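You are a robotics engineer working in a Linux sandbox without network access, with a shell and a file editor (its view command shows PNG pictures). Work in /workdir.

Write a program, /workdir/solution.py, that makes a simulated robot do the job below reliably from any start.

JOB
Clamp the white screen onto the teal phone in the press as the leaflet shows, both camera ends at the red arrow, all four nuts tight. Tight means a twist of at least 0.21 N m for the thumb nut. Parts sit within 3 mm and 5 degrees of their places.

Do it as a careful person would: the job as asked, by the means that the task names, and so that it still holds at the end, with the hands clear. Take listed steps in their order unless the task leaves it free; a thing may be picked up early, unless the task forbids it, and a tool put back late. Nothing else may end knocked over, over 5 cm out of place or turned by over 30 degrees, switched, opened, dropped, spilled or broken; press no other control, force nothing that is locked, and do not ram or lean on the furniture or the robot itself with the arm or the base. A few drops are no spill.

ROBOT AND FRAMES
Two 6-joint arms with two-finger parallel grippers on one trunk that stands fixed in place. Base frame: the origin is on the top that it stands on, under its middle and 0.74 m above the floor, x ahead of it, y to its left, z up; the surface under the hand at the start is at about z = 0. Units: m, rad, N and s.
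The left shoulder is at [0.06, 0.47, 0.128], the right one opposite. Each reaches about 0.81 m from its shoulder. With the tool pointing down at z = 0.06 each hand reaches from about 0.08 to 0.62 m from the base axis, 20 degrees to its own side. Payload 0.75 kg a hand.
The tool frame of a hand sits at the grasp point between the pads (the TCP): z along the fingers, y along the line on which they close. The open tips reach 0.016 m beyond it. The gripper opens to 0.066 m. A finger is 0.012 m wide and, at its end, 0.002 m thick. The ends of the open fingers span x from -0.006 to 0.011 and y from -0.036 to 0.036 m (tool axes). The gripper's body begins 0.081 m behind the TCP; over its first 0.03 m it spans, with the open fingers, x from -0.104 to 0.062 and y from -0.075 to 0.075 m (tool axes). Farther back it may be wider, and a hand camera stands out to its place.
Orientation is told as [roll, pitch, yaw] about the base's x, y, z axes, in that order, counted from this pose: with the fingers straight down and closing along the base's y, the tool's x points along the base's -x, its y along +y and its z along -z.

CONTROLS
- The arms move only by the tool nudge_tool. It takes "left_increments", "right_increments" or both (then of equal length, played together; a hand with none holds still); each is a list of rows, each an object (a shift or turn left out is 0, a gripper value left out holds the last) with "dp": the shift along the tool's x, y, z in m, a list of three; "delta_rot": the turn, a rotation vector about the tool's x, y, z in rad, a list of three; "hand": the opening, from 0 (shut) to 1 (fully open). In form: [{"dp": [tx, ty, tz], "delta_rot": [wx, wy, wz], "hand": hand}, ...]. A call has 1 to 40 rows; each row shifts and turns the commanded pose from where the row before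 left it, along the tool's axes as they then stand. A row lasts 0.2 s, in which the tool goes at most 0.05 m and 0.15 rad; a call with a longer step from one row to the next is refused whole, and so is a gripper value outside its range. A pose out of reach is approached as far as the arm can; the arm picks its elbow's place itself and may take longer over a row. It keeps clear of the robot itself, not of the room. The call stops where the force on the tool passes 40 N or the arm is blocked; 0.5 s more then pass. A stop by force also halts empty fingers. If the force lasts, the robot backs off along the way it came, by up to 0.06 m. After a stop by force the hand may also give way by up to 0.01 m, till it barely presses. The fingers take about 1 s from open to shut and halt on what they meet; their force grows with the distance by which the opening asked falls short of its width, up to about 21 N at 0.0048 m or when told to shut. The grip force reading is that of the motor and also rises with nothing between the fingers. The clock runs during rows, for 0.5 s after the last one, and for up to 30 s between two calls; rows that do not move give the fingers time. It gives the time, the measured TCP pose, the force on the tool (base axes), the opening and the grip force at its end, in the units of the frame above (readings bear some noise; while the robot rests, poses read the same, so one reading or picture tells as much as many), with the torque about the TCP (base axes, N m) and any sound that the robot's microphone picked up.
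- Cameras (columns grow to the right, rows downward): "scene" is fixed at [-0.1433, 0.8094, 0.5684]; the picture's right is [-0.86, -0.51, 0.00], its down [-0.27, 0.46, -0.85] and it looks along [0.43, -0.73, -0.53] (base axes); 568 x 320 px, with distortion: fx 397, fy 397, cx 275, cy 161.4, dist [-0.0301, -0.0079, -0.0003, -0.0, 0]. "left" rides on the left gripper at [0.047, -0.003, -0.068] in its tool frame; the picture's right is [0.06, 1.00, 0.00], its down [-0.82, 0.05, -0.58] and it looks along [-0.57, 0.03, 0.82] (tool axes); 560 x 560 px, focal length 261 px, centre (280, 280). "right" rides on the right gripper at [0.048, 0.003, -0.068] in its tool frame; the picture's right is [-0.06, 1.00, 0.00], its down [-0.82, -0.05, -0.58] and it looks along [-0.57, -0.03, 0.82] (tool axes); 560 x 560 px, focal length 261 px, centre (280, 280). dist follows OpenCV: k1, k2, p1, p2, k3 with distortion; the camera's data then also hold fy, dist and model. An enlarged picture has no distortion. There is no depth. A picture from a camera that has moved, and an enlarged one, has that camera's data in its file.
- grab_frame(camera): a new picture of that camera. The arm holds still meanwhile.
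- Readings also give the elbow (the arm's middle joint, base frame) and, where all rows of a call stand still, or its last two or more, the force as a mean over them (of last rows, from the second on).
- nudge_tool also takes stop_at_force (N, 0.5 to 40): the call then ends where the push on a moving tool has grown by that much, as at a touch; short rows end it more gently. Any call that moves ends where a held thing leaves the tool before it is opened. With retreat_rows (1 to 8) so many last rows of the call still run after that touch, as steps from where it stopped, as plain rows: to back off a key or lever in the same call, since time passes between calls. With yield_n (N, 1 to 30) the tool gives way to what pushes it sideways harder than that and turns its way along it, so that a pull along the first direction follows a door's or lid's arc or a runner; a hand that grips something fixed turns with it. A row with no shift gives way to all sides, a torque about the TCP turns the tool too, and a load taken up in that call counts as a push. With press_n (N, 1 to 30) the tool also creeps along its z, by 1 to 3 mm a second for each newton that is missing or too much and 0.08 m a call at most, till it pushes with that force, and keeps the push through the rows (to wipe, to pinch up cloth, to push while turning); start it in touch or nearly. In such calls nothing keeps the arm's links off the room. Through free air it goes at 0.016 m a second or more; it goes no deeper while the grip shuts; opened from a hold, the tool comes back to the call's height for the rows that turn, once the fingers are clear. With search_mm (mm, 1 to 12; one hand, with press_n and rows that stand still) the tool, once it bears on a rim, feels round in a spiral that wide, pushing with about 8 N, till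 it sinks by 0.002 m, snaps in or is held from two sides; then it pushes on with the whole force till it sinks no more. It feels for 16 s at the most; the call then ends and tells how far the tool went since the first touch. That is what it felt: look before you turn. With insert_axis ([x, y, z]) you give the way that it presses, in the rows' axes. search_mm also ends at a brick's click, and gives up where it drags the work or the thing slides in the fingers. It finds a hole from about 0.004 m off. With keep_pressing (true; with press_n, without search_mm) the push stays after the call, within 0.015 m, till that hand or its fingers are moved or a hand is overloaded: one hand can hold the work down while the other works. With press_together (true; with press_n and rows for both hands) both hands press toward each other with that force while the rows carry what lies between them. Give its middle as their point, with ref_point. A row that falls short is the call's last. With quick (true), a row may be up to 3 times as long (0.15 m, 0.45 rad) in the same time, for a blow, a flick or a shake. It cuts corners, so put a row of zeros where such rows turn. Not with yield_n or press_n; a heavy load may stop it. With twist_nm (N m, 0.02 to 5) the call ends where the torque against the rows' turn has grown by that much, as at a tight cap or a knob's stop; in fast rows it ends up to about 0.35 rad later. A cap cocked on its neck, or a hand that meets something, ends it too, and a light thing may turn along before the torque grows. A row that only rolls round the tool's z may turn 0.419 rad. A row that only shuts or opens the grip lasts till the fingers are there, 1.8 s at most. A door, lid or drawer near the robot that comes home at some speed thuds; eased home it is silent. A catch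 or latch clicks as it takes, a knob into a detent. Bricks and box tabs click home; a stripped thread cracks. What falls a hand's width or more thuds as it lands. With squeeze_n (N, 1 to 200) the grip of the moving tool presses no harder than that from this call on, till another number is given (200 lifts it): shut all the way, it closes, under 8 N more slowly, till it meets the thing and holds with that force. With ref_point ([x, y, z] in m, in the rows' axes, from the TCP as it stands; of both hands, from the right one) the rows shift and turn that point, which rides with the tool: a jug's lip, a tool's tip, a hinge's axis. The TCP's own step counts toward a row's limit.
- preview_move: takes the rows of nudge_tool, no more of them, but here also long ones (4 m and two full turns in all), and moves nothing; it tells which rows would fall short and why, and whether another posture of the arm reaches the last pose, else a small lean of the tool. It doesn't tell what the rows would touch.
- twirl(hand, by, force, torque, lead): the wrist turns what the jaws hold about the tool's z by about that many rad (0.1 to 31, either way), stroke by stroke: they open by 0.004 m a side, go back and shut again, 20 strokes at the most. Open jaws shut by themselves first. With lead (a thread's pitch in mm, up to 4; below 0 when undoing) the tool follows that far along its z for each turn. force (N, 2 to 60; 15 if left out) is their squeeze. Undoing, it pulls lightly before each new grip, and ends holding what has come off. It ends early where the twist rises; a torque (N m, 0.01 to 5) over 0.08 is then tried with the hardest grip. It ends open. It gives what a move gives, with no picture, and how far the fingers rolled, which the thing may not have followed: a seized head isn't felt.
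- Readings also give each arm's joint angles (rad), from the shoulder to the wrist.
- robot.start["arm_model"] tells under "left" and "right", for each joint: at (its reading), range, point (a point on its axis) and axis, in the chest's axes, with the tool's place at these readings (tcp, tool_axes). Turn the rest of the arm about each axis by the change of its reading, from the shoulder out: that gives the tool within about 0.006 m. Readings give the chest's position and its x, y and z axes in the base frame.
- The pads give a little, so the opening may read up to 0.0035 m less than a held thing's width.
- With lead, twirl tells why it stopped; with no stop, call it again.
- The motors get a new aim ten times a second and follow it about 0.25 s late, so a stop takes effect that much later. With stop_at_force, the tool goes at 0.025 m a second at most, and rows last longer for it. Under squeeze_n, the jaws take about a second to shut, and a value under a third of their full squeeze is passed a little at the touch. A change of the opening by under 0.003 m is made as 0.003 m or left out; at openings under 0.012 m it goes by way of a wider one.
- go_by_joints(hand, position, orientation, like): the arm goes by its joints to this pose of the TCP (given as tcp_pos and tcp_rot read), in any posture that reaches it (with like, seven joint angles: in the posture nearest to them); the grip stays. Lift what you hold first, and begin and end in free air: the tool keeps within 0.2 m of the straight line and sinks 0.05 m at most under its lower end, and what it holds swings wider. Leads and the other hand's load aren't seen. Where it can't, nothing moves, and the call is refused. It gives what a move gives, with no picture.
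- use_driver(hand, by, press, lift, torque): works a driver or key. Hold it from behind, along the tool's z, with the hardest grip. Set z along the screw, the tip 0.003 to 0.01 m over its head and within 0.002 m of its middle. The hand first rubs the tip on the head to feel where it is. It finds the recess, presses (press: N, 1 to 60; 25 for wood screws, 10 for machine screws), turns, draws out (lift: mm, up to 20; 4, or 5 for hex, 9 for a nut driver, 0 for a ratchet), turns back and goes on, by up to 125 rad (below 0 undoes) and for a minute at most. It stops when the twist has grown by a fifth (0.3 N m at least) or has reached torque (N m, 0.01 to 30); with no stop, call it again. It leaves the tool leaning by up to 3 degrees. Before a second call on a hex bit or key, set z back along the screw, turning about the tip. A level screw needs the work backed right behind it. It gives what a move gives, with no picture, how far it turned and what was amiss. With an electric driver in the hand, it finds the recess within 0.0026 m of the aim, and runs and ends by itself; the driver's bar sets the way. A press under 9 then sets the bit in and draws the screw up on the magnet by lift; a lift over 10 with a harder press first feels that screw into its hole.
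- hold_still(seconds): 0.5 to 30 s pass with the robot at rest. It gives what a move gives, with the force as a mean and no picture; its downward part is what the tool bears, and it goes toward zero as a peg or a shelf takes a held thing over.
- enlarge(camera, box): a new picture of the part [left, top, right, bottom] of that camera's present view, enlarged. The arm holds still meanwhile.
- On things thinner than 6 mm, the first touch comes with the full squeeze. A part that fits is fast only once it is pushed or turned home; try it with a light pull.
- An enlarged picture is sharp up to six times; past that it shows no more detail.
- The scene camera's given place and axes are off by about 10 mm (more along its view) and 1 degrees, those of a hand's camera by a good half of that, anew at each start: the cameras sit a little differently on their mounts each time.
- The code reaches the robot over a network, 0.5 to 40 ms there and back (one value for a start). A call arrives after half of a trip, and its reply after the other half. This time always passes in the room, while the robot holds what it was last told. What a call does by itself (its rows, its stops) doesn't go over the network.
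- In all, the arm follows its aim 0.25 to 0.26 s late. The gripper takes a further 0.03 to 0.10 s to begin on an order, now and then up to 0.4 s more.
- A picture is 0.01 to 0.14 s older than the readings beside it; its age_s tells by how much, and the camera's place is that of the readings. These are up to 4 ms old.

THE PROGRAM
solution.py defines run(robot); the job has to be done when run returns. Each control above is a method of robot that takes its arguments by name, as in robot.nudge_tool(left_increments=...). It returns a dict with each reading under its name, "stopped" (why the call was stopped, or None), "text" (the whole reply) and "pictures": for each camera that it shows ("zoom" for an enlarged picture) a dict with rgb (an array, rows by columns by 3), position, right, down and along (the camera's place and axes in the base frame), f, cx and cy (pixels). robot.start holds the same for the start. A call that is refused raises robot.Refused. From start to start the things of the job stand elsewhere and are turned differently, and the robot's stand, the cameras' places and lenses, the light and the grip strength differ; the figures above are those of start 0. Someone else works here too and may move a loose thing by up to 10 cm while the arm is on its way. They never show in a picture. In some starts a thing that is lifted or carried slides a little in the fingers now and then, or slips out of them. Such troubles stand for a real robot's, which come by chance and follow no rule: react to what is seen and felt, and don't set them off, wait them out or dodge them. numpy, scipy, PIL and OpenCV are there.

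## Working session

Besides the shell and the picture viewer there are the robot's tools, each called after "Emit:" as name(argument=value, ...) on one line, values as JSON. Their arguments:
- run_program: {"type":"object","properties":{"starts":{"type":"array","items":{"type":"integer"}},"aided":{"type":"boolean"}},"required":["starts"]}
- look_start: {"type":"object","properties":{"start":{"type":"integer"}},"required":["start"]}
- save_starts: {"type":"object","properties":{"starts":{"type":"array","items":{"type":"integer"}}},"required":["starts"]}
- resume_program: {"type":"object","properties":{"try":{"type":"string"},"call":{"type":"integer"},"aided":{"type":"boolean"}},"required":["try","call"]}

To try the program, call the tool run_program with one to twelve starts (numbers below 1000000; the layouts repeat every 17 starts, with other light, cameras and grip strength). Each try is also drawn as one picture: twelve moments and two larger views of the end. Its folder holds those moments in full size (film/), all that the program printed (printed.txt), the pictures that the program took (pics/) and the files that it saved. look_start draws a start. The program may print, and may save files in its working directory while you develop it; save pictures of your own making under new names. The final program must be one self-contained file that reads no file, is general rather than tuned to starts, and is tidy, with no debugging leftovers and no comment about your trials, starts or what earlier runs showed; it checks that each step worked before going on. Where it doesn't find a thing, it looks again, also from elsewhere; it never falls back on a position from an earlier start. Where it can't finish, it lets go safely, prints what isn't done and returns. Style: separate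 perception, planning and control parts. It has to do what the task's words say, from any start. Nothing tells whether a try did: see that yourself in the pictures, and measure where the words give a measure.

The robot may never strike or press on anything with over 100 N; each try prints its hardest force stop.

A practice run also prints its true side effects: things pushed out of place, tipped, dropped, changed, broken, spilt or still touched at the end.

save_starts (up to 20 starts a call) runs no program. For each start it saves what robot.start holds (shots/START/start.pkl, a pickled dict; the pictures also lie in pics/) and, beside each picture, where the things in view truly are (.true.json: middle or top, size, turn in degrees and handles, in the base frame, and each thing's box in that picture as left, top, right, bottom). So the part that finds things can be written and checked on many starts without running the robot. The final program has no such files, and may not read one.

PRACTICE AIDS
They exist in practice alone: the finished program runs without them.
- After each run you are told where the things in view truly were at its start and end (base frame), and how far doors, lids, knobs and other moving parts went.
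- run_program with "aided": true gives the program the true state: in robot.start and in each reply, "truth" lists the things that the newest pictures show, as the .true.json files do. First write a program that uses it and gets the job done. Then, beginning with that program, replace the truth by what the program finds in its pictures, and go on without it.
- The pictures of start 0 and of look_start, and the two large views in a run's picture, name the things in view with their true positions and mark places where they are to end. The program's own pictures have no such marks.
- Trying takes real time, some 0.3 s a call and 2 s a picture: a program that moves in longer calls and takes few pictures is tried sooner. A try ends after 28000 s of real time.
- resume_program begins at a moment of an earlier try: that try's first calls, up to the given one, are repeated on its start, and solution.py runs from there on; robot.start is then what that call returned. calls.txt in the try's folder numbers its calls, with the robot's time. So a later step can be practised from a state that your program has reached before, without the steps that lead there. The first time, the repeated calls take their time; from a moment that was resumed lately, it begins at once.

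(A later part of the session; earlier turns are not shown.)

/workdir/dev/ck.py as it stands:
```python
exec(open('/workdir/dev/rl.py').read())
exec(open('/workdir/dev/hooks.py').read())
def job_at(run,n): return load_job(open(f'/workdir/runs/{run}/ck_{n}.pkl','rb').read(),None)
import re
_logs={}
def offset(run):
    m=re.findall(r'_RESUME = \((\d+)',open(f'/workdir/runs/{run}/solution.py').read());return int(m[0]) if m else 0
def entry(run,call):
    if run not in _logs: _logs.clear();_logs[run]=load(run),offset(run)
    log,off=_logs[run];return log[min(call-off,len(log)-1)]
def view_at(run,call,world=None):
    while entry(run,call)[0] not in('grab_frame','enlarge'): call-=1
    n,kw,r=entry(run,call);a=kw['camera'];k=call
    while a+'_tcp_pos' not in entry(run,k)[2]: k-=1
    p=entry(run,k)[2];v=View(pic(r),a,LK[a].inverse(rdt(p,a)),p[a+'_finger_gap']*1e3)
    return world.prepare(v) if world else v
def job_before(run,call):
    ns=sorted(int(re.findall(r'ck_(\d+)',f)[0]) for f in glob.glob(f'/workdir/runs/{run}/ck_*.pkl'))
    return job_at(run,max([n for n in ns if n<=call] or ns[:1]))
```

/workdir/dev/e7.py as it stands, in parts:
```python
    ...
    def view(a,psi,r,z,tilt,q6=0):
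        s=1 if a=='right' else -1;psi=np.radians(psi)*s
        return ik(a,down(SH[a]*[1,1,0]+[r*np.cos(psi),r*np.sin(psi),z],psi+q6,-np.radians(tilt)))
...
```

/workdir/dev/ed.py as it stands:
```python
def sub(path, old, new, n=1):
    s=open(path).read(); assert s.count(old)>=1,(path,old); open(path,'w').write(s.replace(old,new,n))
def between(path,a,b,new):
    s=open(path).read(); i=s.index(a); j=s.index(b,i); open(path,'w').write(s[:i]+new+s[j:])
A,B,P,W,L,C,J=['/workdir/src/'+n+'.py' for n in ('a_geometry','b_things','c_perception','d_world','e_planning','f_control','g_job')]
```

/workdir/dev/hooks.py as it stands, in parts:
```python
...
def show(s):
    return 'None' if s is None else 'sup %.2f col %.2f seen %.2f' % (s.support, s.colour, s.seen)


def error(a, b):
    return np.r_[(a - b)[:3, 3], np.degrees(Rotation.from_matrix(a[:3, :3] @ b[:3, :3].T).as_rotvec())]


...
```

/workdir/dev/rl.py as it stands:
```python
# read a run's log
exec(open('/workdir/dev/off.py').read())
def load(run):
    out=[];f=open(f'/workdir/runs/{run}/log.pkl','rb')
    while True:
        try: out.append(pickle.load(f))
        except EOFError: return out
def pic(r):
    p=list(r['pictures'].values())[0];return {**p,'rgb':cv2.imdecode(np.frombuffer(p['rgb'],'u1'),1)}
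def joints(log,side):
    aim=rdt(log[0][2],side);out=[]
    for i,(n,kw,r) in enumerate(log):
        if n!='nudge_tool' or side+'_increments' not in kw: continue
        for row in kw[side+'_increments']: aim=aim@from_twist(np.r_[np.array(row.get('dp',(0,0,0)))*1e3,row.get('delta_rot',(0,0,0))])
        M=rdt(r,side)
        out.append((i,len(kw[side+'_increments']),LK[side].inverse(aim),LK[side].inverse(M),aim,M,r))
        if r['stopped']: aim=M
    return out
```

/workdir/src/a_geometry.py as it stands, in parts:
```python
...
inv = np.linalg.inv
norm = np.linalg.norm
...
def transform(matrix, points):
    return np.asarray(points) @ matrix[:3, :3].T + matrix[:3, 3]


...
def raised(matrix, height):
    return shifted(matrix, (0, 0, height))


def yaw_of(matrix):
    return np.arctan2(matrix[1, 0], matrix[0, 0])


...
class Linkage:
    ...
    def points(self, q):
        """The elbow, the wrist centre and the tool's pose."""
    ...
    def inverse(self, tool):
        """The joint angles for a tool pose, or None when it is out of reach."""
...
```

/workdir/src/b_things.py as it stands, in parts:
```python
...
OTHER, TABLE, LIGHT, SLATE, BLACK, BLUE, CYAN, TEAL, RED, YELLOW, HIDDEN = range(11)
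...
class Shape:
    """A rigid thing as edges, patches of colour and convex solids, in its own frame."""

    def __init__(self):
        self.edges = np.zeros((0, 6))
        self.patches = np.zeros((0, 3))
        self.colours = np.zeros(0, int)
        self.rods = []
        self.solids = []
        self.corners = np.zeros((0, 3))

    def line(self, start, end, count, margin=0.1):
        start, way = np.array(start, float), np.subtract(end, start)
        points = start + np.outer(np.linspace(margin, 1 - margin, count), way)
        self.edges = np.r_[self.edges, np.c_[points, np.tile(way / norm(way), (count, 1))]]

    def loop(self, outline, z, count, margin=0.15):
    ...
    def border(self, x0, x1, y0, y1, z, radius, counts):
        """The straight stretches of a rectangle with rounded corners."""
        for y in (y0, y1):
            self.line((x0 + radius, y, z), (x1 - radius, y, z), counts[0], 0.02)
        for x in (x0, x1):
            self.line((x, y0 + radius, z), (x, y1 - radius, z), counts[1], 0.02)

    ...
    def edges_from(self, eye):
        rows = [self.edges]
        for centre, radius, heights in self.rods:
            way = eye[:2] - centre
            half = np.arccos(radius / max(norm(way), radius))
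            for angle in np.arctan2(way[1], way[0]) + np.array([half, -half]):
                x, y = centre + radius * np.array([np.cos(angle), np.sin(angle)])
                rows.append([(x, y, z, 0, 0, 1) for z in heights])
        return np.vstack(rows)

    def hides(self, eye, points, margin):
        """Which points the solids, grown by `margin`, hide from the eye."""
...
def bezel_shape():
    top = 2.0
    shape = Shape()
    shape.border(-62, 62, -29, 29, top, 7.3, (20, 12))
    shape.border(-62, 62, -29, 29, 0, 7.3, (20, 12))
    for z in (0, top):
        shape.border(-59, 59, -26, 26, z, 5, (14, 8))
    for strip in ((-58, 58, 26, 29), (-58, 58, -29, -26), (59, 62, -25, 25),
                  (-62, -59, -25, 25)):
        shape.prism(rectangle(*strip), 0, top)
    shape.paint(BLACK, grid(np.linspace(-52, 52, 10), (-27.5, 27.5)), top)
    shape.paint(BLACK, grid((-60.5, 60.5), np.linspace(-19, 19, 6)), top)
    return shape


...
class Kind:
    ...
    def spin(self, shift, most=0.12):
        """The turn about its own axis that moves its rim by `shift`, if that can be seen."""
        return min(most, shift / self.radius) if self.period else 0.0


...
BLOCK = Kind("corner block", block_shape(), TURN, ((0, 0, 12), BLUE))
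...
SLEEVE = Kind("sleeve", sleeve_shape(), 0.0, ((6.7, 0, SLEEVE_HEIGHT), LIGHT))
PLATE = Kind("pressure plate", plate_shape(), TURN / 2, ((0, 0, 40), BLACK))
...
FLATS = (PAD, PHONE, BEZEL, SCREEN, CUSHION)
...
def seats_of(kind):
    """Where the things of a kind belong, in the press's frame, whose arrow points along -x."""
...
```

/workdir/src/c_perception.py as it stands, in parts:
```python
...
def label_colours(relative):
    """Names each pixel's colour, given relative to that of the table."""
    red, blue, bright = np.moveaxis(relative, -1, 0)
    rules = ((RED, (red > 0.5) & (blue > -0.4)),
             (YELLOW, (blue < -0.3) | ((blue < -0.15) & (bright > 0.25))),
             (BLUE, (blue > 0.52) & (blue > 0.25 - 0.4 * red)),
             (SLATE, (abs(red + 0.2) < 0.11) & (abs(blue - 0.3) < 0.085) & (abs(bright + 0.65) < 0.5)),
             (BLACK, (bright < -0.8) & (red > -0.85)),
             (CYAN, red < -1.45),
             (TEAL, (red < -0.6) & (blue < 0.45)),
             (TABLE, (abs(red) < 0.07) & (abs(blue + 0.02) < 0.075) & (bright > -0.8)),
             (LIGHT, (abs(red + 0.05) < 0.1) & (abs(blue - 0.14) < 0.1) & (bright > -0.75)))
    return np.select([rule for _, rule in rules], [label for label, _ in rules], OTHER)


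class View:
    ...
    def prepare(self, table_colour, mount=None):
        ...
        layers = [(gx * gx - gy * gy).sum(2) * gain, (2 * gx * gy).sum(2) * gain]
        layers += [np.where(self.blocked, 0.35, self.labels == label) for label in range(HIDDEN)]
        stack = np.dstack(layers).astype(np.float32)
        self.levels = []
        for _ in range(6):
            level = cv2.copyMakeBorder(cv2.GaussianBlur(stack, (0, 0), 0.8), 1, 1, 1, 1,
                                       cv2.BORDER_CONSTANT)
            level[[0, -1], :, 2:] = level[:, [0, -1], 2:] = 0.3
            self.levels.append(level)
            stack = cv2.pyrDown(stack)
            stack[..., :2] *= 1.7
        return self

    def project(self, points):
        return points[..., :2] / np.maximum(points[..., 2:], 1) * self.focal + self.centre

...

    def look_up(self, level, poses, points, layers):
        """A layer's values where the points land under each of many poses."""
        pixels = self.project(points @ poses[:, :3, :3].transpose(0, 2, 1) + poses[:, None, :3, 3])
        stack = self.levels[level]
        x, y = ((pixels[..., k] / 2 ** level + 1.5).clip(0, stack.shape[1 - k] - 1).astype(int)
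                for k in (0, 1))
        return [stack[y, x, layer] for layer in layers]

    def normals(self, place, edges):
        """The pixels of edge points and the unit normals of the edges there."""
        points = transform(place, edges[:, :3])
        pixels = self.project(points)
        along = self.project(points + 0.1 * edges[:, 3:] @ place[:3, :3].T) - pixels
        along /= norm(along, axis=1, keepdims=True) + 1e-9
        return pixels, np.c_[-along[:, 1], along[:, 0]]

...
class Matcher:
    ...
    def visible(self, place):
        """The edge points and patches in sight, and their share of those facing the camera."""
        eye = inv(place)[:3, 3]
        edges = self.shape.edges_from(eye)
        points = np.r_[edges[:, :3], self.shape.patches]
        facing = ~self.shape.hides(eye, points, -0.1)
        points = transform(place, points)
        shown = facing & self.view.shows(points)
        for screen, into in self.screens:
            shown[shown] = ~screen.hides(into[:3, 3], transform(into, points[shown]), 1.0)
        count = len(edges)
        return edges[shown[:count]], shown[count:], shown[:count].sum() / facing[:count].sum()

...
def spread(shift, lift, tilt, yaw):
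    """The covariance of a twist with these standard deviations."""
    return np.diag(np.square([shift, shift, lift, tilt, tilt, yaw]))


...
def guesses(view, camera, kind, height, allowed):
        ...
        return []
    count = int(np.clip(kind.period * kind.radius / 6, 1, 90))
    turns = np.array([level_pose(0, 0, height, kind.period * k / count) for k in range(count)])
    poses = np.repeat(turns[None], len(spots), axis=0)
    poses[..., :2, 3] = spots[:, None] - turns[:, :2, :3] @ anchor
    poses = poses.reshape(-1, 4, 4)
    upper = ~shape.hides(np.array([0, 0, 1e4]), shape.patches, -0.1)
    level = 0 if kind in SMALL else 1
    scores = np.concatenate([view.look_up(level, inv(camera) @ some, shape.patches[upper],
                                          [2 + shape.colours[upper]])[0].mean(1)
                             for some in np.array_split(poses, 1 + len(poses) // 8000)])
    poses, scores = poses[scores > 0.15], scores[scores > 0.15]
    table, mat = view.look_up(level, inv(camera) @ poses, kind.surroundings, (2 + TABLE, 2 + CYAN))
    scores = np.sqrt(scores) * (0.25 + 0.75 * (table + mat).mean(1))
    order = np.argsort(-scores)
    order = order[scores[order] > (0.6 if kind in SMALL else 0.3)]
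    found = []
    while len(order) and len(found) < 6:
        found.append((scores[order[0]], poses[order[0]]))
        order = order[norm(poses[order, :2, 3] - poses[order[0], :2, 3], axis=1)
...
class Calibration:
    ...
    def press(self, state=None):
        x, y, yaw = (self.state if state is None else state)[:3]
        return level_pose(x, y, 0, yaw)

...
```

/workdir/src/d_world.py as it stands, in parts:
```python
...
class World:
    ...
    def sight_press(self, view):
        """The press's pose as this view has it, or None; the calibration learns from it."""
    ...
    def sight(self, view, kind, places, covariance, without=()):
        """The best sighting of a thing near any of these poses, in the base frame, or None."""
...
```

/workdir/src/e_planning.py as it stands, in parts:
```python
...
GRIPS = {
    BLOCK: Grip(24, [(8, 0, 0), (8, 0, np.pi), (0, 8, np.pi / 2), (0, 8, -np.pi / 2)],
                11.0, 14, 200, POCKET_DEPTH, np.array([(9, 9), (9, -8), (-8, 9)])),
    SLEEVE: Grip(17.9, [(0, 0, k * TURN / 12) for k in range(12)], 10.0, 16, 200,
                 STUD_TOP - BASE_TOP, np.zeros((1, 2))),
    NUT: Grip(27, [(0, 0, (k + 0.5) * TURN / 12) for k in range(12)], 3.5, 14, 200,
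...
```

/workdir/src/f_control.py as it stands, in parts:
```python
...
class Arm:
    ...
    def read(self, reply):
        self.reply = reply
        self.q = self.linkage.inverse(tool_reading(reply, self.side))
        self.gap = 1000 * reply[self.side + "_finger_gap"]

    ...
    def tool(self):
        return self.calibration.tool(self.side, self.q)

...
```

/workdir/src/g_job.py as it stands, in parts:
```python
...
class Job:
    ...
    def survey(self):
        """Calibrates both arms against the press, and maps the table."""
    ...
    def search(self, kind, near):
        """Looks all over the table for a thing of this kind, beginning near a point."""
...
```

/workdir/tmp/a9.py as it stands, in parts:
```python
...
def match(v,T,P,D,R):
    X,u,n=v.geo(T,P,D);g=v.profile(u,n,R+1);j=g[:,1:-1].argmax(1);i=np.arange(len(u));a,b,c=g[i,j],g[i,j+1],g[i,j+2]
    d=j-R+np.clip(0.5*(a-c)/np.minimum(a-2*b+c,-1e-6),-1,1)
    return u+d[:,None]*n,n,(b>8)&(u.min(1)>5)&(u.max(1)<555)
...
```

View /workdir/tmp/a.png

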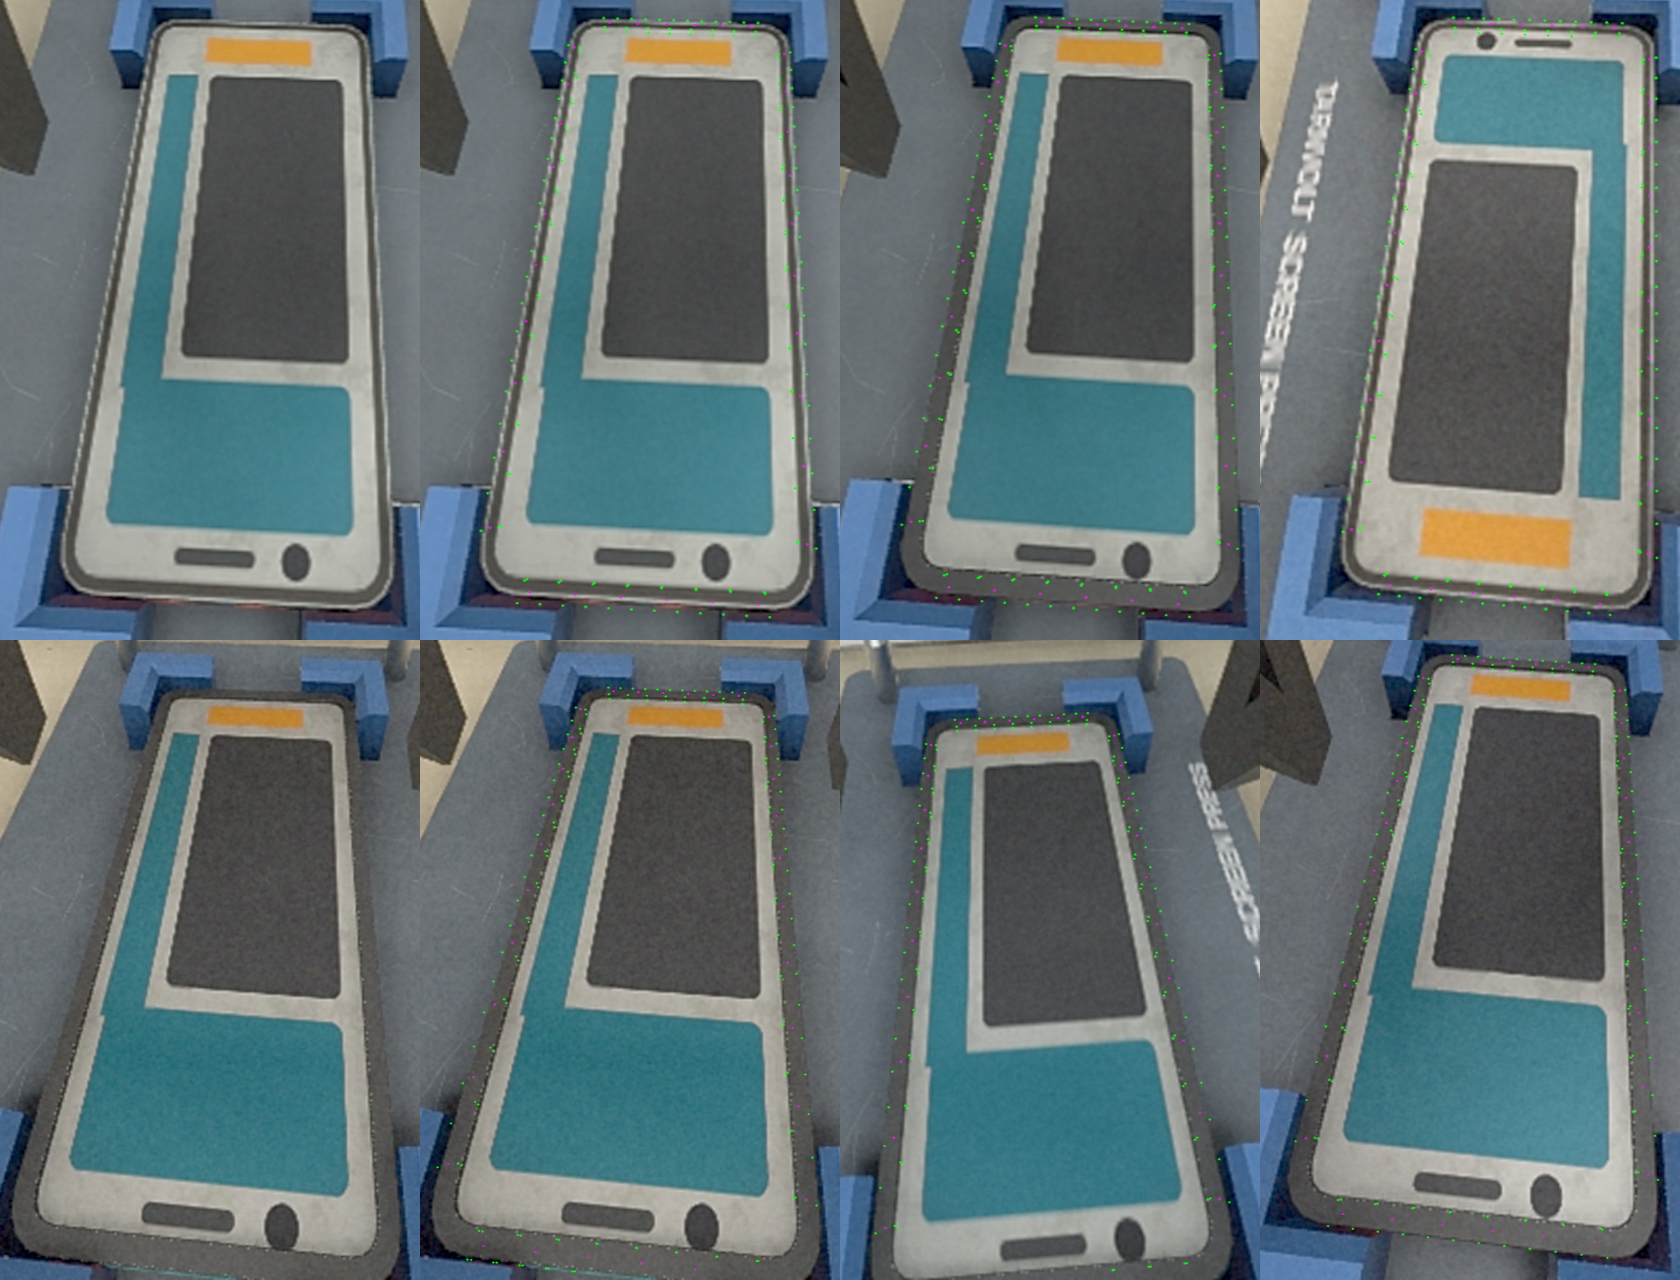

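```bash
cd /workdir; python - <<'E'
exec(open('/workdir/dev/ed.py').read())
sub(B,'''    """A rigid thing as edges, patches of colour and convex solids, in its own frame."""

    def __init__(self):
''','''    """A rigid thing as edges, patches of colour and convex solids, in its own frame.

    A `plain` thing is too dark to show any edges but those of its silhouette.
    """

    def __init__(self, plain=False):
        self.plain = plain
''')
sub(B,'''        rows = [self.edges]
''','''        if self.plain:
            rays = self.edges[:, :3] - eye
            aside = np.cross(rays, self.edges[:, 3:])
            aside *= 0.05 / norm(aside, axis=1, keepdims=True)
            one, other = (self.hides(eye, eye + 2 * (rays + way), 0) for way in (aside, -aside))
            return self.edges[one != other]
        rows = [self.edges]
''')
sub(B,'''    top = 2.0
    shape = Shape()
    shape.border(-62, 62, -29, 29, top, 7.3, (20, 12))
    shape.border(-62, 62, -29, 29, 0, 7.3, (20, 12))
    for z in (0, top):
        shape.border(-59, 59, -26, 26, z, 5, (14, 8))
''','''    top = 2.0
    shape = Shape(plain=True)
    for z in (0, top):
        shape.border(-62, 62, -29, 29, z, 7.3, (20, 12))
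        shape.border(-59, 59, -26, 26, z, 5, (20, 12))
''')
sub(P,'return np.select([rule for _, rule in rules], [label for label, _ in rules], OTHER)','return np.select([rule for _, rule in rules], [label for label, _ in rules], OTHER).astype("u1")')
sub(P,'self.levels.append(level)','self.levels.append(level.astype(np.float16))')
between(P,'    def look_up(','    def normals(','''    def look_up(self, level, poses, points, layers):
        """Each layer's values where the points land under each of many poses."""
        stack, values = self.levels[level], []
        for some in np.array_split(poses, 1 + len(poses) // 3000):
            pixels = self.project(points @ some[:, :3, :3].transpose(0, 2, 1) + some[:, None, :3, 3])
            x, y = ((pixels[..., k] / 2 ** level + 1.5).clip(0, stack.shape[1 - k] - 1).astype(int)
                    for k in (0, 1))
            values.append([stack[y, x, layer] for layer in layers])
        return np.concatenate(values, axis=1, dtype=np.float32)

''')
sub(P,'''    scores = np.concatenate([view.look_up(level, inv(camera) @ some, shape.patches[upper],
                                          [2 + shape.colours[upper]])[0].mean(1)
                             for some in np.array_split(poses, 1 + len(poses) // 8000)])
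''','''    scores = view.look_up(level, inv(camera) @ poses, shape.patches[upper],
                          [2 + shape.colours[upper]])[0].mean(1)
''')
E
cat > tmp/b2.py <<'E'
exec(open('/workdir/dev/ck.py').read())
KIND={k.name:k for k in (BLOCK,*FLATS,SLEEVE,PLATE)}
for run in sys.argv[2:]:
    print('==',run)
    for l in open(f'/workdir/runs/{run}/out.txt'):
        m=re.match(r'\[(\d+) \d+s\] RESULT (.*?) (sup.*|None.*)',l)
        if not m or not re.search(sys.argv[1],m[2]): continue
        c=int(m[1]);kind=KIND[m[2]];job=job_before(run,c-1);w=job.world
        w.parts=[p for p in w.parts if p.kind is not kind or p.seat is not None]
        v=view_at(run,c,w);press=w.sight_press(v)
        if press is None: print(c,'no press');continue
        seat=press@seats_of(kind)[0]
        a=w.sight(v,kind,[seat],spread(1,1,.015,kind.spin(1)))
        b=w.sight(v,kind,[raised(seat,h) for h in np.linspace(0,GRIPS[kind].entry,3)],spread(2.5,2.5,min(.15,5/kind.radius),kind.spin(3)))
        print(c,*[(show(s),s and error(s.place,seat).round(1)) for s in (a,b)])
E
python tmp/b2.py bezel 023_start{3,8,9,12,16} | sed 's/  */ /g;s/array//g'
cat > tmp/mem.py <<'E'
exec(open('/workdir/dev/ck.py').read())
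import resource
class Replay:
    Refused=Exception
    def __init__(s,run):
        s.f=open(f'/workdir/runs/{run}/log.pkl','rb');s.start=s.nxt()[2]
    def nxt(s):
        n,kw,r=pickle.load(s.f);r['pictures']={k:{**p,'rgb':cv2.imdecode(np.frombuffer(p['rgb'],'u1'),1)} for k,p in r['pictures'].items()};return n,kw,r
    def __getattr__(s,name):
        def call(**kw):
            n,_,r=s.nxt();assert n==name,(n,name);return r
        return call
job=Job(Replay(sys.argv[1]));t=time.time();job.survey()
print('peak MB',resource.getrusage(0).ru_maxrss/1e3,time.time()-t,[(p.kind.name[:6],p.place[:2,3].round().tolist()) for p in job.world.parts])
E
python tmp/mem.py 023_start8
```

```text
== 023_start3
292 ('sup 0.81 col 1.00 seen 0.38', ([ 0.4, 0.6, -0.7, -0. , -0.3, 0.1])) ('sup 0.88 col 1.00 seen 0.46', ([ 3.3, -2.4, -0.5, -0.8, -0.6, -0.2]))
== 023_start8
291 ('sup 0.92 col 1.00 seen 0.39', ([-0.5, -0.7, -0.2, 0.4, -0.2, 0.2])) ('sup 0.94 col 1.00 seen 0.41', ([-0.5, -0.8, -0.2, 0.3, -0.3, 0.3]))
297 ('sup 0.93 col 1.00 seen 0.23', ([ 0.2, -0.2, -0.5, -0.2, 0.2, 0.1])) ('sup 0.95 col 1.00 seen 0.57', ([-4.4, -3.1, 8.7, 5.1, 7.7, 1.6]))
== 023_start9
335 ('sup 0.98 col 1.00 seen 0.34', ([-0.1, 0.2, 0.1, -0. , 0. , -0.1])) ('sup 0.98 col 1.00 seen 0.34', ([-0.1, 0.2, 0.1, -0. , 0.1, -0.1]))
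342 ('sup 0.97 col 1.00 seen 0.25', ([ 0.1, -0.5, -0.8, -0.1, 0.7, 0.1])) ('sup 0.94 col 1.00 seen 0.37', ([ 0.1, 0.1, -1. , -0.2, 0.5, -0.1]))
== 023_start12
340 ('sup 0.93 col 1.00 seen 0.34', ([-0. , 0.4, 0.3, 0.3, 0. , 0.1])) ('sup 0.95 col 1.00 seen 0.34', ([-0. , 0.4, 0.3, 0.2, 0.3, 0.1]))
== 023_start16
325 ('sup 0.79 col 1.00 seen 0.41', ([ 0.5, -0.6, -0.1, 0.1, 0.5, -0. ])) ('sup 0.79 col 1.00 seen 0.41', ([ 0.5, -0.6, 0. , -0.1, 0.6, 0. ]))
331 ('sup 0.98 col 1.00 seen 0.32', ([ 0.3, -0.8, -0.5, 0.5, -0.2, -0.1])) ('sup 0.93 col 0.95 seen 0.64', ([ 1.9, 3.1, 10.2, 9.4, 1. , -0.8]))
338 ('sup 1.00 col 1.00 seen 0.24', ([ 0.5, 0.7, -0.4, -0.3, 0.2, 0.1])) ('sup 0.89 col 1.00 seen 0.48', ([ 3. , -5.6, 13.1, -11. , 4.1, 1.5]))
344 ('None', None) ('sup 0.65 col 1.00 seen 0.29', ([-2.5, -0.1, 9.2, -3.3, 2.7, 0. ]))
375 ('sup 0.91 col 1.00 seen 0.21', ([ 0.8, 0.3, -0.3, -0.4, 0.4, -0.3])) ('sup 0.79 col 1.00 seen 0.41', ([ 2.2, 0.4, -0.5, -1.5, 1.6, -0.5]))
409 ('sup 0.81 col 1.00 seen 0.38', ([ 1.1, 0. , -0.2, 0.1, 0.5, -0. ])) ('sup 0.81 col 1.00 seen 0.38', ([ 1.1, 0. , -0.2, 0.3, 0.5, -0. ]))
416 ('sup 0.83 col 1.00 seen 0.21', ([ 0.3, 0.5, -0. , -0. , 0.1, -0. ])) ('sup 0.84 col 1.00 seen 0.41', ([-3.6, 0.7, 3.2, 1.7, 8.5, 0. ]))
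448 ('sup 0.78 col 1.00 seen 0.39', ([ 0.5, -0.3, 0.1, 0. , 0.7, 0.1])) ('sup 0.83 col 1.00 seen 0.55', ([-0.6, -0.5, 0.6, -0.3, -1.2, -0.4]))
peak MB 499.08 20.371689081192017 [('pressu', [462.0, -180.0]), ('silico', [277.0, 294.0]), ('phone', [257.0, 442.0]), ('bezel', [364.0, 305.0]), ('screen', [345.0, 453.0]), ('cushio', [450.0, 315.0]), ('corner', [209.0, -282.0]), ('corner', [158.0, 130.0]), ('corner', [338.0, -114.0]), ('corner', [190.0, 13.0]), ('thumb ', [476.0, 45.0]), ('thumb ', [305.0, -213.0]), ('thumb ', [131.0, -264.0]), ('thumb ', [235.0, -69.0]), ('sleeve', [458.0, -345.0]), ('sleeve', [122.0, 77.0]), ('sleeve', [461.0, -18.0]), ('sleeve', [501.0, -26.0])]
```

```bash
cd /workdir; python - <<'E'
exec(open('/workdir/dev/ed.py').read())
sub(P,'''        for screen, into in self.screens:
            shown[shown] = ~screen.hides(into[:3, 3], transform(into, points[shown]), 1.0)
''','''        nearer = points * (1 - 2.5 / norm(points, axis=1, keepdims=True))
        for screen, into in self.screens:
            shown[shown] = ~screen.hides(into[:3, 3], transform(into, nearer[shown]), 1.0)
''')
E
cat > tmp/o.sh <<'E'
#!/bin/bash
# o.sh RUN first last [grep]
grep -v "ODD nudge_tool None" /workdir/runs/$1/out.txt | awk -F'[][ ]' -v a=$2 -v b=$3 '$2>=a && $2<=b' | grep -E "${4:-.}" | sed 's/array//g;s/  */ /g;s/(the readings.*//;s/; the commanded.*//' | cut -c1-140
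E
chmod +x tmp/o.sh; python tmp/b2.py bezel 023_start16 | sed 's/  */ /g;s/array//g'; tmp/o.sh 023_start3 645 700; echo; tmp/o.sh 023_start9 570 590; echo; tmp/o.sh 023_start12 535 591; echo;  tmp/o.sh 023_start16 790 895
```

```text
== 023_start16
325 ('sup 0.81 col 1.00 seen 0.87', ([ 0.6, -0.5, -0.5, -0.1, 0. , -0. ])) ('sup 0.81 col 1.00 seen 0.87', ([ 0.6, -0.4, -0.7, -0.3, -0.2, -0.1]))
331 ('sup 0.76 col 1.00 seen 0.64', ([ 0.6, -0.9, -0.6, 0.3, -0. , -0.1])) ('sup 0.88 col 1.00 seen 0.65', ([ 1.7, 2.6, 8.8, 8.3, 0.9, -0.8]))
338 ('sup 0.78 col 1.00 seen 0.51', ([ 0.5, 0.6, -0.2, -0.3, -0.1, -0. ])) ('sup 1.00 col 1.00 seen 0.25', ([ 1.3, -1.3, 3.8, -4.5, 2.2, 0.7]))
344 ('sup 0.68 col 1.00 seen 0.27', ([ 0.5, 0.4, 0.2, -0.3, 0. , -0.1])) ('sup 0.74 col 1.00 seen 0.27', ([ 2. , 0.2, 0.1, -3.8, -6.5, -0.6]))
375 ('sup 0.96 col 1.00 seen 0.53', ([ 0.8, 0.3, -0.6, -0.2, 0. , -0.1])) ('sup 0.92 col 1.00 seen 0.66', ([-0.1, 0.4, -0.3, -0.2, -0.8, -0.1]))
409 ('sup 0.85 col 1.00 seen 0.86', ([ 1.2, 0.1, -0.8, -0.1, -0.2, -0. ])) ('sup 0.85 col 1.00 seen 0.86', ([ 1.2, 0.1, -0.8, -0.1, -0.2, -0. ]))
416 ('sup 0.77 col 1.00 seen 0.39', ([ 0.2, 0.5, 0.1, -0. , 0.2, -0.1])) ('sup 0.85 col 1.00 seen 0.42', ([-3.5, 0.7, 2.9, 1.6, 8.5, 0. ]))
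448 ('sup 0.91 col 1.00 seen 0.92', ([-0.2, -0.1, -0.7, 0.1, 0.6, 0. ])) ('sup 0.91 col 1.00 seen 0.92', ([-0.2, -0.1, -0.7, 0.1, 0.6, 0. ]))
[645 987s] twist 0.23 idle 0.08 q6 1.038 gap 25.2 [(([ 329., -146., 57.]), 19.0, 0, [0.049, 0.064])]
[649 991s] twist 0.26 idle 0.08 q6 1.058 gap 25.2 [(([ 329., -146., 57.]), 18.0, 0, [0.049, 0.064])]
[653 994s] twist 0.27 idle 0.08 q6 1.082 gap 25.2 [(([ 329., -146., 57.]), 17.0, 0, [0.049, 0.064])]
[657 998s] twist 0.32 idle 0.08 q6 1.105 gap 25.2 [(([ 329., -146., 57.]), 16.0, 0, [0.049, 0.064])]
[663 1006s] check press [-0.12 0.11 0. 0. 0. 0.05] [(([302., -53., 28.]), 134.0, 0, [0.0, 0.056])]
[663 1006s] checkpoint
[663 1006s] PLAN thumb nut right cost 0.02 tilt 0 seat [390.83 -86.5 ]
[671 1020s] take thumb nut at [ 394.6 -509.25 -1.2 ] err [ 0.63 -1.81 -1.72 -0.12 0.1 -0.02]
[675 1025s] hold [-0.52 -0.04 -0.07 0.05 0.29 8.28] gap 25.2 
[676 1028s] ODD nudge_tool stopped in row 9 (right hand): the held thing left the tool
[676 1028s] TROUBLE stopped in row 9 (right hand): the held thing left the tool
[678 1031s] PLAN thumb nut right cost 0.03 tilt 0 seat [390.83 -86.5 ]
[686 1042s] take thumb nut at [ 387.55 -229.47 -0.25] err [ 0.64 0.77 0.7 -0.03 -0.07 0.13]
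[690 1047s] hold [-1.81 -0.12 -0.7 0.23 -0.19 -5.76] gap 25.2 
[693 1054s] hold [-0.06 0.05 0.07 -0.23 -0.04 -0.05] gap 25.2 
[695 1056s] press [-0.07 -0.18 0.07 0.03 0.04 0.12]
[698 1058s] stud [-0.68 -0.49 -0.6 -0.03 -0.04 -0.12]
[700 1060s] hold [ 0.01 -0. -0.01 0.02 0.02 -0.02] gap 25.2 
[700 1060s] ready [-14.64 -4.78 14.1 -0.56 0.53 0.25] room 3.72

[571 850s] take thumb nut at [ 370.14 -388.78 -1.04] err [ 0.15 -0.84 -0.17 -0.01 0.19 0.09]
[575 854s] hold [-1.2 0.19 -0.83 -0.24 0.27 4.36] gap 25.2 
[578 861s] hold [ 0.01 0. -0.02 0.02 0.02 0.11] gap 25.2 
[580 862s] press False
[583 865s] stud [-1.13 -0.77 -0.42 0. 0. 0. ]
[585 866s] hold [ 0. 0. -0. -0.03 -0. -0.12] gap 25.2 
[585 866s] ready [-11.16 7.2 15.62 -0.47 -0.25 0.25] room 2.69
[587 869s] ODD nudge_tool stopped in row 2 (right hand): the force on the tool passed its limit at 40 N 
[587 869s] TROUBLE stopped in row 2 (right hand): the force on the tool passed its limit at 40 N 

[536 831s] take pressure plate at [ 459.87 -221.18 -1.7 ] err [ 0.62 1.41 1.42 0.45 -0.09 0.38]
[540 835s] hold [-1.04 0.08 -0.46 0.16 -0.43 0.22] gap 19.7 
[543 845s] hold [-0.51 -0.13 6.8 0.3 2.2 -0.08] gap 19.7 SLID
[545 846s] hold [ 0. 0.02 0.01 0.04 -0. 0.01] gap 19.7 
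[545 846s] ready [ 2.4 -0.96 20.36 0.74 0.42 0.1 ] room 23.84
[548 850s] above [ 0.67 0.08 23.93 0.23 -0.11 0.14]
[549 852s] try [ 0.24 -0.68 6.74 -0.26 0.16 -0.27]
[549 852s] in [ 0.24 -0.68 6.74 -0.26 0.16 -0.27]
[550 853s] down [ 0.98 -0.71 3.54 0.34 -0.06 -0.39]
[556 864s] RESULT pressure plate sup 0.97 col 1.00 seen 0.80 [ 0.08 3.37 4.61 0.7 -0.45 0.05]
[556 864s] TROUBLE the pressure plate is not in its seat
[558 867s] PLAN pressure plate left cost 0.01 tilt 0 seat [381.24 60.28]
[568 885s] take pressure plate at [381.41 62.77 43.83] err [-1.21 0.79 -1.05 0.1 0.29 0.18]
[572 889s] hold [ 0.69 -0.03 -0.7 0.24 1.64 -0.03] gap 19.7 
[575 892s] hold [ 0.15 -0.03 -0.05 -0.07 -0.16 0.04] gap 19.7 
[577 893s] hold [ 0.04 0.02 -0.04 0.05 0. -0.03] gap 19.7 
[577 893s] ready [-2.2 2.35 20.58 1.04 1.04 0.21] room 14.04
[582 899s] above [ 0.01 0.06 20.53 0.03 0.28 0.28]
[583 901s] try [ 0.21 -0.31 17.69 -0.7 -0.45 0.02]
[584 907s] ODD nudge_tool stopped in row 3 (left hand): it sank and bears again, or is held from two sides
[584 907s] in [-2.39 3.45 5.03 -1.69 -2.03 -0.45]
[585 908s] down [-0.87 1.12 -0.47 0.08 -0.07 -0.08]
[591 915s] RESULT pressure plate sup 0.96 col 1.00 seen 0.63 [-0.31 0.4 -0.3 0.06 -0.05 0.03]
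[591 915s] checkpoint
[591 915s] PLAN thumb nut right cost 0.02 tilt 0 seat [363.65 -35.76]

[791 1177s] twist 0.17 idle 0.06 q6 1.348 gap 25.4 [(([187., 88., 8.]), 163.0, 0, [0.0, 0.015])]
[795 1181s] twist 0.19 idle 0.06 q6 1.381 gap 25.4 [(([187., 88., 8.]), 163.0, 0, [0.0, 0.015])]
[799 1185s] twist 0.26 idle 0.06 q6 1.393 gap 25.4 [(([187., 88., 8.]), 163.0, 0, [0.0, 0.015])]
[803 1188s] twist 0.23 idle 0.06 q6 1.418 gap 25.4 [(([187., 88., 8.]), 163.0, 0, [0.0, 0.015])]
[807 1192s] twist 0.16 idle 0.06 q6 1.452 gap 25.4 [(([187., 88., 8.]), 163.0, 0, [0.0, 0.015])]
[811 1196s] twist 0.18 idle 0.06 q6 1.479 gap 25.7 [(([187., 88., 8.]), 163.0, 0, [0.0, 0.015])]
[815 1200s] twist 0.20 idle 0.06 q6 1.501 gap 25.7 [(([187., 88., 8.]), 163.0, 0, [0.0, 0.015])]
[819 1204s] twist 0.18 idle 0.06 q6 1.528 gap 25.9 [(([187., 88., 8.]), 163.0, 0, [0.0, 0.015])]
[823 1207s] twist 0.11 idle 0.06 q6 1.552 gap 25.9 [(([187., 88., 8.]), 163.0, 0, [0.0, 0.015])]
[827 1211s] twist 0.14 idle 0.06 q6 1.583 gap 25.9 [(([187., 88., 8.]), 163.0, 0, [0.0, 0.015])]
[831 1215s] twist 0.12 idle 0.06 q6 1.601 gap 26.2 [(([187., 88., 8.]), 163.0, 0, [0.0, 0.015])]
[835 1219s] twist 0.12 idle 0.06 q6 1.630 gap 26.2 [(([187., 88., 8.]), 163.0, 0, [0.0, 0.015])]
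[839 1223s] twist 0.14 idle 0.06 q6 1.653 gap 26.2 [(([187., 88., 8.]), 163.0, 0, [0.0, 0.015])]
[843 1227s] twist -0.02 idle 0.06 q6 1.693 gap 25.9 [(([187., 88., 8.]), 163.0, 0, [0.0, 0.015])]
[847 1231s] twist 0.07 idle 0.06 q6 1.719 gap 25.9 [(([187., 88., 8.]), 163.0, 0, [0.0, 0.015])]
[848 1232s] twist 0.04 idle 0.06 q6 1.776 gap 25.4 [(([187., 88., 8.]), 163.0, 0, [0.0, 0.015])]
[849 1233s] twist 0.05 idle 0.06 q6 1.861 gap 22.7 [(([187., 88., 8.]), 163.0, 0, [0.0, 0.015])]
[853 1237s] twist 0.18 idle 0.06 q6 1.979 gap 20.5 [(([187., 88., 8.]), 163.0, 0, [0.0, 0.015])]
[857 1241s] twist 0.32 idle 0.06 q6 1.994 gap 20.8 [(([187., 88., 8.]), 163.0, 0, [0.0, 0.015])]
[861 1245s] twist 0.31 idle 0.06 q6 2.019 gap 20.5 [(([187., 88., 8.]), 163.0, 0, [0.0, 0.015])]
[865 1249s] twist 0.33 idle 0.06 q6 2.042 gap 20.5 [(([187., 88., 8.]), 163.0, 0, [0.0, 0.015])]
[869 1252s] twist 0.24 idle 0.06 q6 2.082 gap 17.3 [(([187., 88., 8.]), 163.0, 0, [0.0, 0.015])]
[873 1256s] twist 0.11 idle 0.06 q6 2.106 gap 11.6 [(([187., 88., 8.]), 163.0, 0, [0.0, 0.015])]
[880 1264s] TROUBLE the nut is not to be seen on its stud
[891 1285s] check press [14.96 16.62 0. 0. 0. -8. ] [(([412., 17., 28.]), -10.0, 0, [0.0, 0.056])]
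```

```bash
cd /workdir; tmp/o.sh 023_start16 670 790 "nut |PLAN|started|twist" | cut -c1-75 | tail -28; cat > tmp/p.py <<'E'
# p.py RUN side first last: true-ish tool pose, force
exec(open('/workdir/dev/ck.py').read())
run,side,a,b=sys.argv[1],sys.argv[2],int(sys.argv[3]),int(sys.argv[4]);job=job_before(run,a);prev=None
for c in range(a,b+1):
    n,kw,r=entry(run,c)
    if n!='nudge_tool' or side+'_increments' not in kw or (len(kw[side+'_increments'])==1 and len(sys.argv)<6): continue
    q=LK[side].inverse(rdt(r,side));T=job.calibration.tool(side,q)
    B=[(np.round(np.array(t['centre'][:2])*1e3),t['yaw']) for t in r.get('truth',[]) if 'base' in t['name']]
    print(c,len(kw[side+'_increments']),T[:3,3].round(1),'tilt',np.degrees(T[:2,2]).round(1),'yaw %.0f'%np.degrees(yaw_of(T)),'bend %.2f'%(q[2]-.196),'gap %.1f'%(r[side+'_finger_gap']*1e3),r[side+'_wrist_force'],*B)
E
python tmp/p.py 023_start16 left 750 880 | sed 's/array//;s/  */ /g'; python tmp/p.py 023_start9 right 576 589| sed 's/array//;s/  */ /g'
```

```text
[743 1125s] nut z 49.82 [-0.05 0.08 0.93] [(([187., 88., 8.]), 163.0, 0, [0
[750 1134s] nut z 49.45 [0.37 0.06 1.1 ] [(([187., 88., 8.]), 163.0, 0, [0.
[753 1138s] twist -0.00 idle 0.06 q6 -1.703 gap 25.1 [(([187., 88., 8.]), 1
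[754 1139s] twist 0.02 idle 0.06 q6 -1.643 gap 25.1 [(([187., 88., 8.]), 16
[755 1140s] twist -0.00 idle 0.06 q6 -1.550 gap 25.1 [(([187., 88., 8.]), 1
[756 1141s] twist -0.03 idle 0.06 q6 -1.419 gap 25.1 [(([187., 88., 8.]), 1
[757 1142s] twist -0.04 idle 0.06 q6 -1.292 gap 25.1 [(([187., 88., 8.]), 1
[758 1143s] twist -0.02 idle 0.06 q6 -1.156 gap 25.1 [(([187., 88., 8.]), 1
[759 1144s] twist 0.05 idle 0.06 q6 -1.036 gap 25.1 [(([187., 88., 8.]), 16
[760 1145s] twist -0.04 idle 0.06 q6 -0.901 gap 25.1 [(([187., 88., 8.]), 1
[761 1146s] twist -0.05 idle 0.06 q6 -0.765 gap 25.1 [(([187., 88., 8.]), 1
[762 1148s] twist -0.06 idle 0.06 q6 -0.638 gap 25.1 [(([187., 88., 8.]), 1
[763 1149s] twist -0.01 idle 0.06 q6 -0.511 gap 25.1 [(([187., 88., 8.]), 1
[764 1150s] twist -0.02 idle 0.06 q6 -0.374 gap 25.1 [(([187., 88., 8.]), 1
[765 1151s] twist -0.08 idle 0.06 q6 -0.247 gap 25.1 [(([187., 88., 8.]), 1
[766 1152s] twist -0.01 idle 0.06 q6 -0.116 gap 25.1 [(([187., 88., 8.]), 1
[767 1153s] twist -0.04 idle 0.06 q6 0.012 gap 25.1 [(([187., 88., 8.]), 16
[768 1154s] twist -0.03 idle 0.06 q6 0.142 gap 25.1 [(([187., 88., 8.]), 16
[769 1155s] twist -0.02 idle 0.06 q6 0.272 gap 25.1 [(([187., 88., 8.]), 16
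[770 1156s] twist -0.01 idle 0.06 q6 0.401 gap 25.1 [(([187., 88., 8.]), 16
[771 1157s] twist -0.05 idle 0.06 q6 0.530 gap 25.1 [(([187., 88., 8.]), 16
[772 1158s] twist 0.00 idle 0.06 q6 0.660 gap 25.1 [(([187., 88., 8.]), 163
[773 1160s] twist -0.02 idle 0.06 q6 0.794 gap 25.1 [(([187., 88., 8.]), 16
[774 1161s] twist 0.02 idle 0.06 q6 0.914 gap 25.1 [(([187., 88., 8.]), 163
[775 1162s] twist 0.04 idle 0.06 q6 1.051 gap 25.1 [(([187., 88., 8.]), 163
[779 1166s] twist 0.05 idle 0.06 q6 1.181 gap 25.1 [(([187., 88., 8.]), 163
[783 1170s] twist 0.12 idle 0.06 q6 1.306 gap 25.1 [(([187., 88., 8.]), 163
[787 1173s] twist 0.18 idle 0.06 q6 1.324 gap 25.1 [(([187., 88., 8.]), 163
576 23 [185.1 27.1 85.6] tilt [ 0.6 -0.6] yaw -24 bend 0.95 gap 25.2 [2.0, 5.0, 5.3] (([236., -51.]), -83.0)
581 3 [172.9 33.2 82.9] tilt [ 0.3 -0.4] yaw -24 bend 0.94 gap 25.2 [-3.0, -18.1, -2.0] (([236., -51.]), -83.0)
586 3 [184.6 26. 78. ] tilt [-0.3 -0.8] yaw -24 bend 0.97 gap 25.2 [5.3, 21.7, 0.4] (([236., -51.]), -83.0)
587 2 [184.4 26.4 75.4] tilt [ 0. -0.4] yaw -24 bend 0.98 gap 24.8 [1.0, 2.7, 0.0] (([236., -51.]), -83.0)
588 5 [184.4 24.9 109.1] tilt [-0.4 -1.6] yaw -24 bend 0.89 gap 24.8 [-0.9, -1.3, -8.9] (([236., -51.]), -83.0)
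589 35 [ 139.1 -158.7 93.4] tilt [-0.2 1.3] yaw -25 bend 1.88 gap 24.8 [2.2, 1.6, 5.9] (([236., -51.]), -83.0)
```

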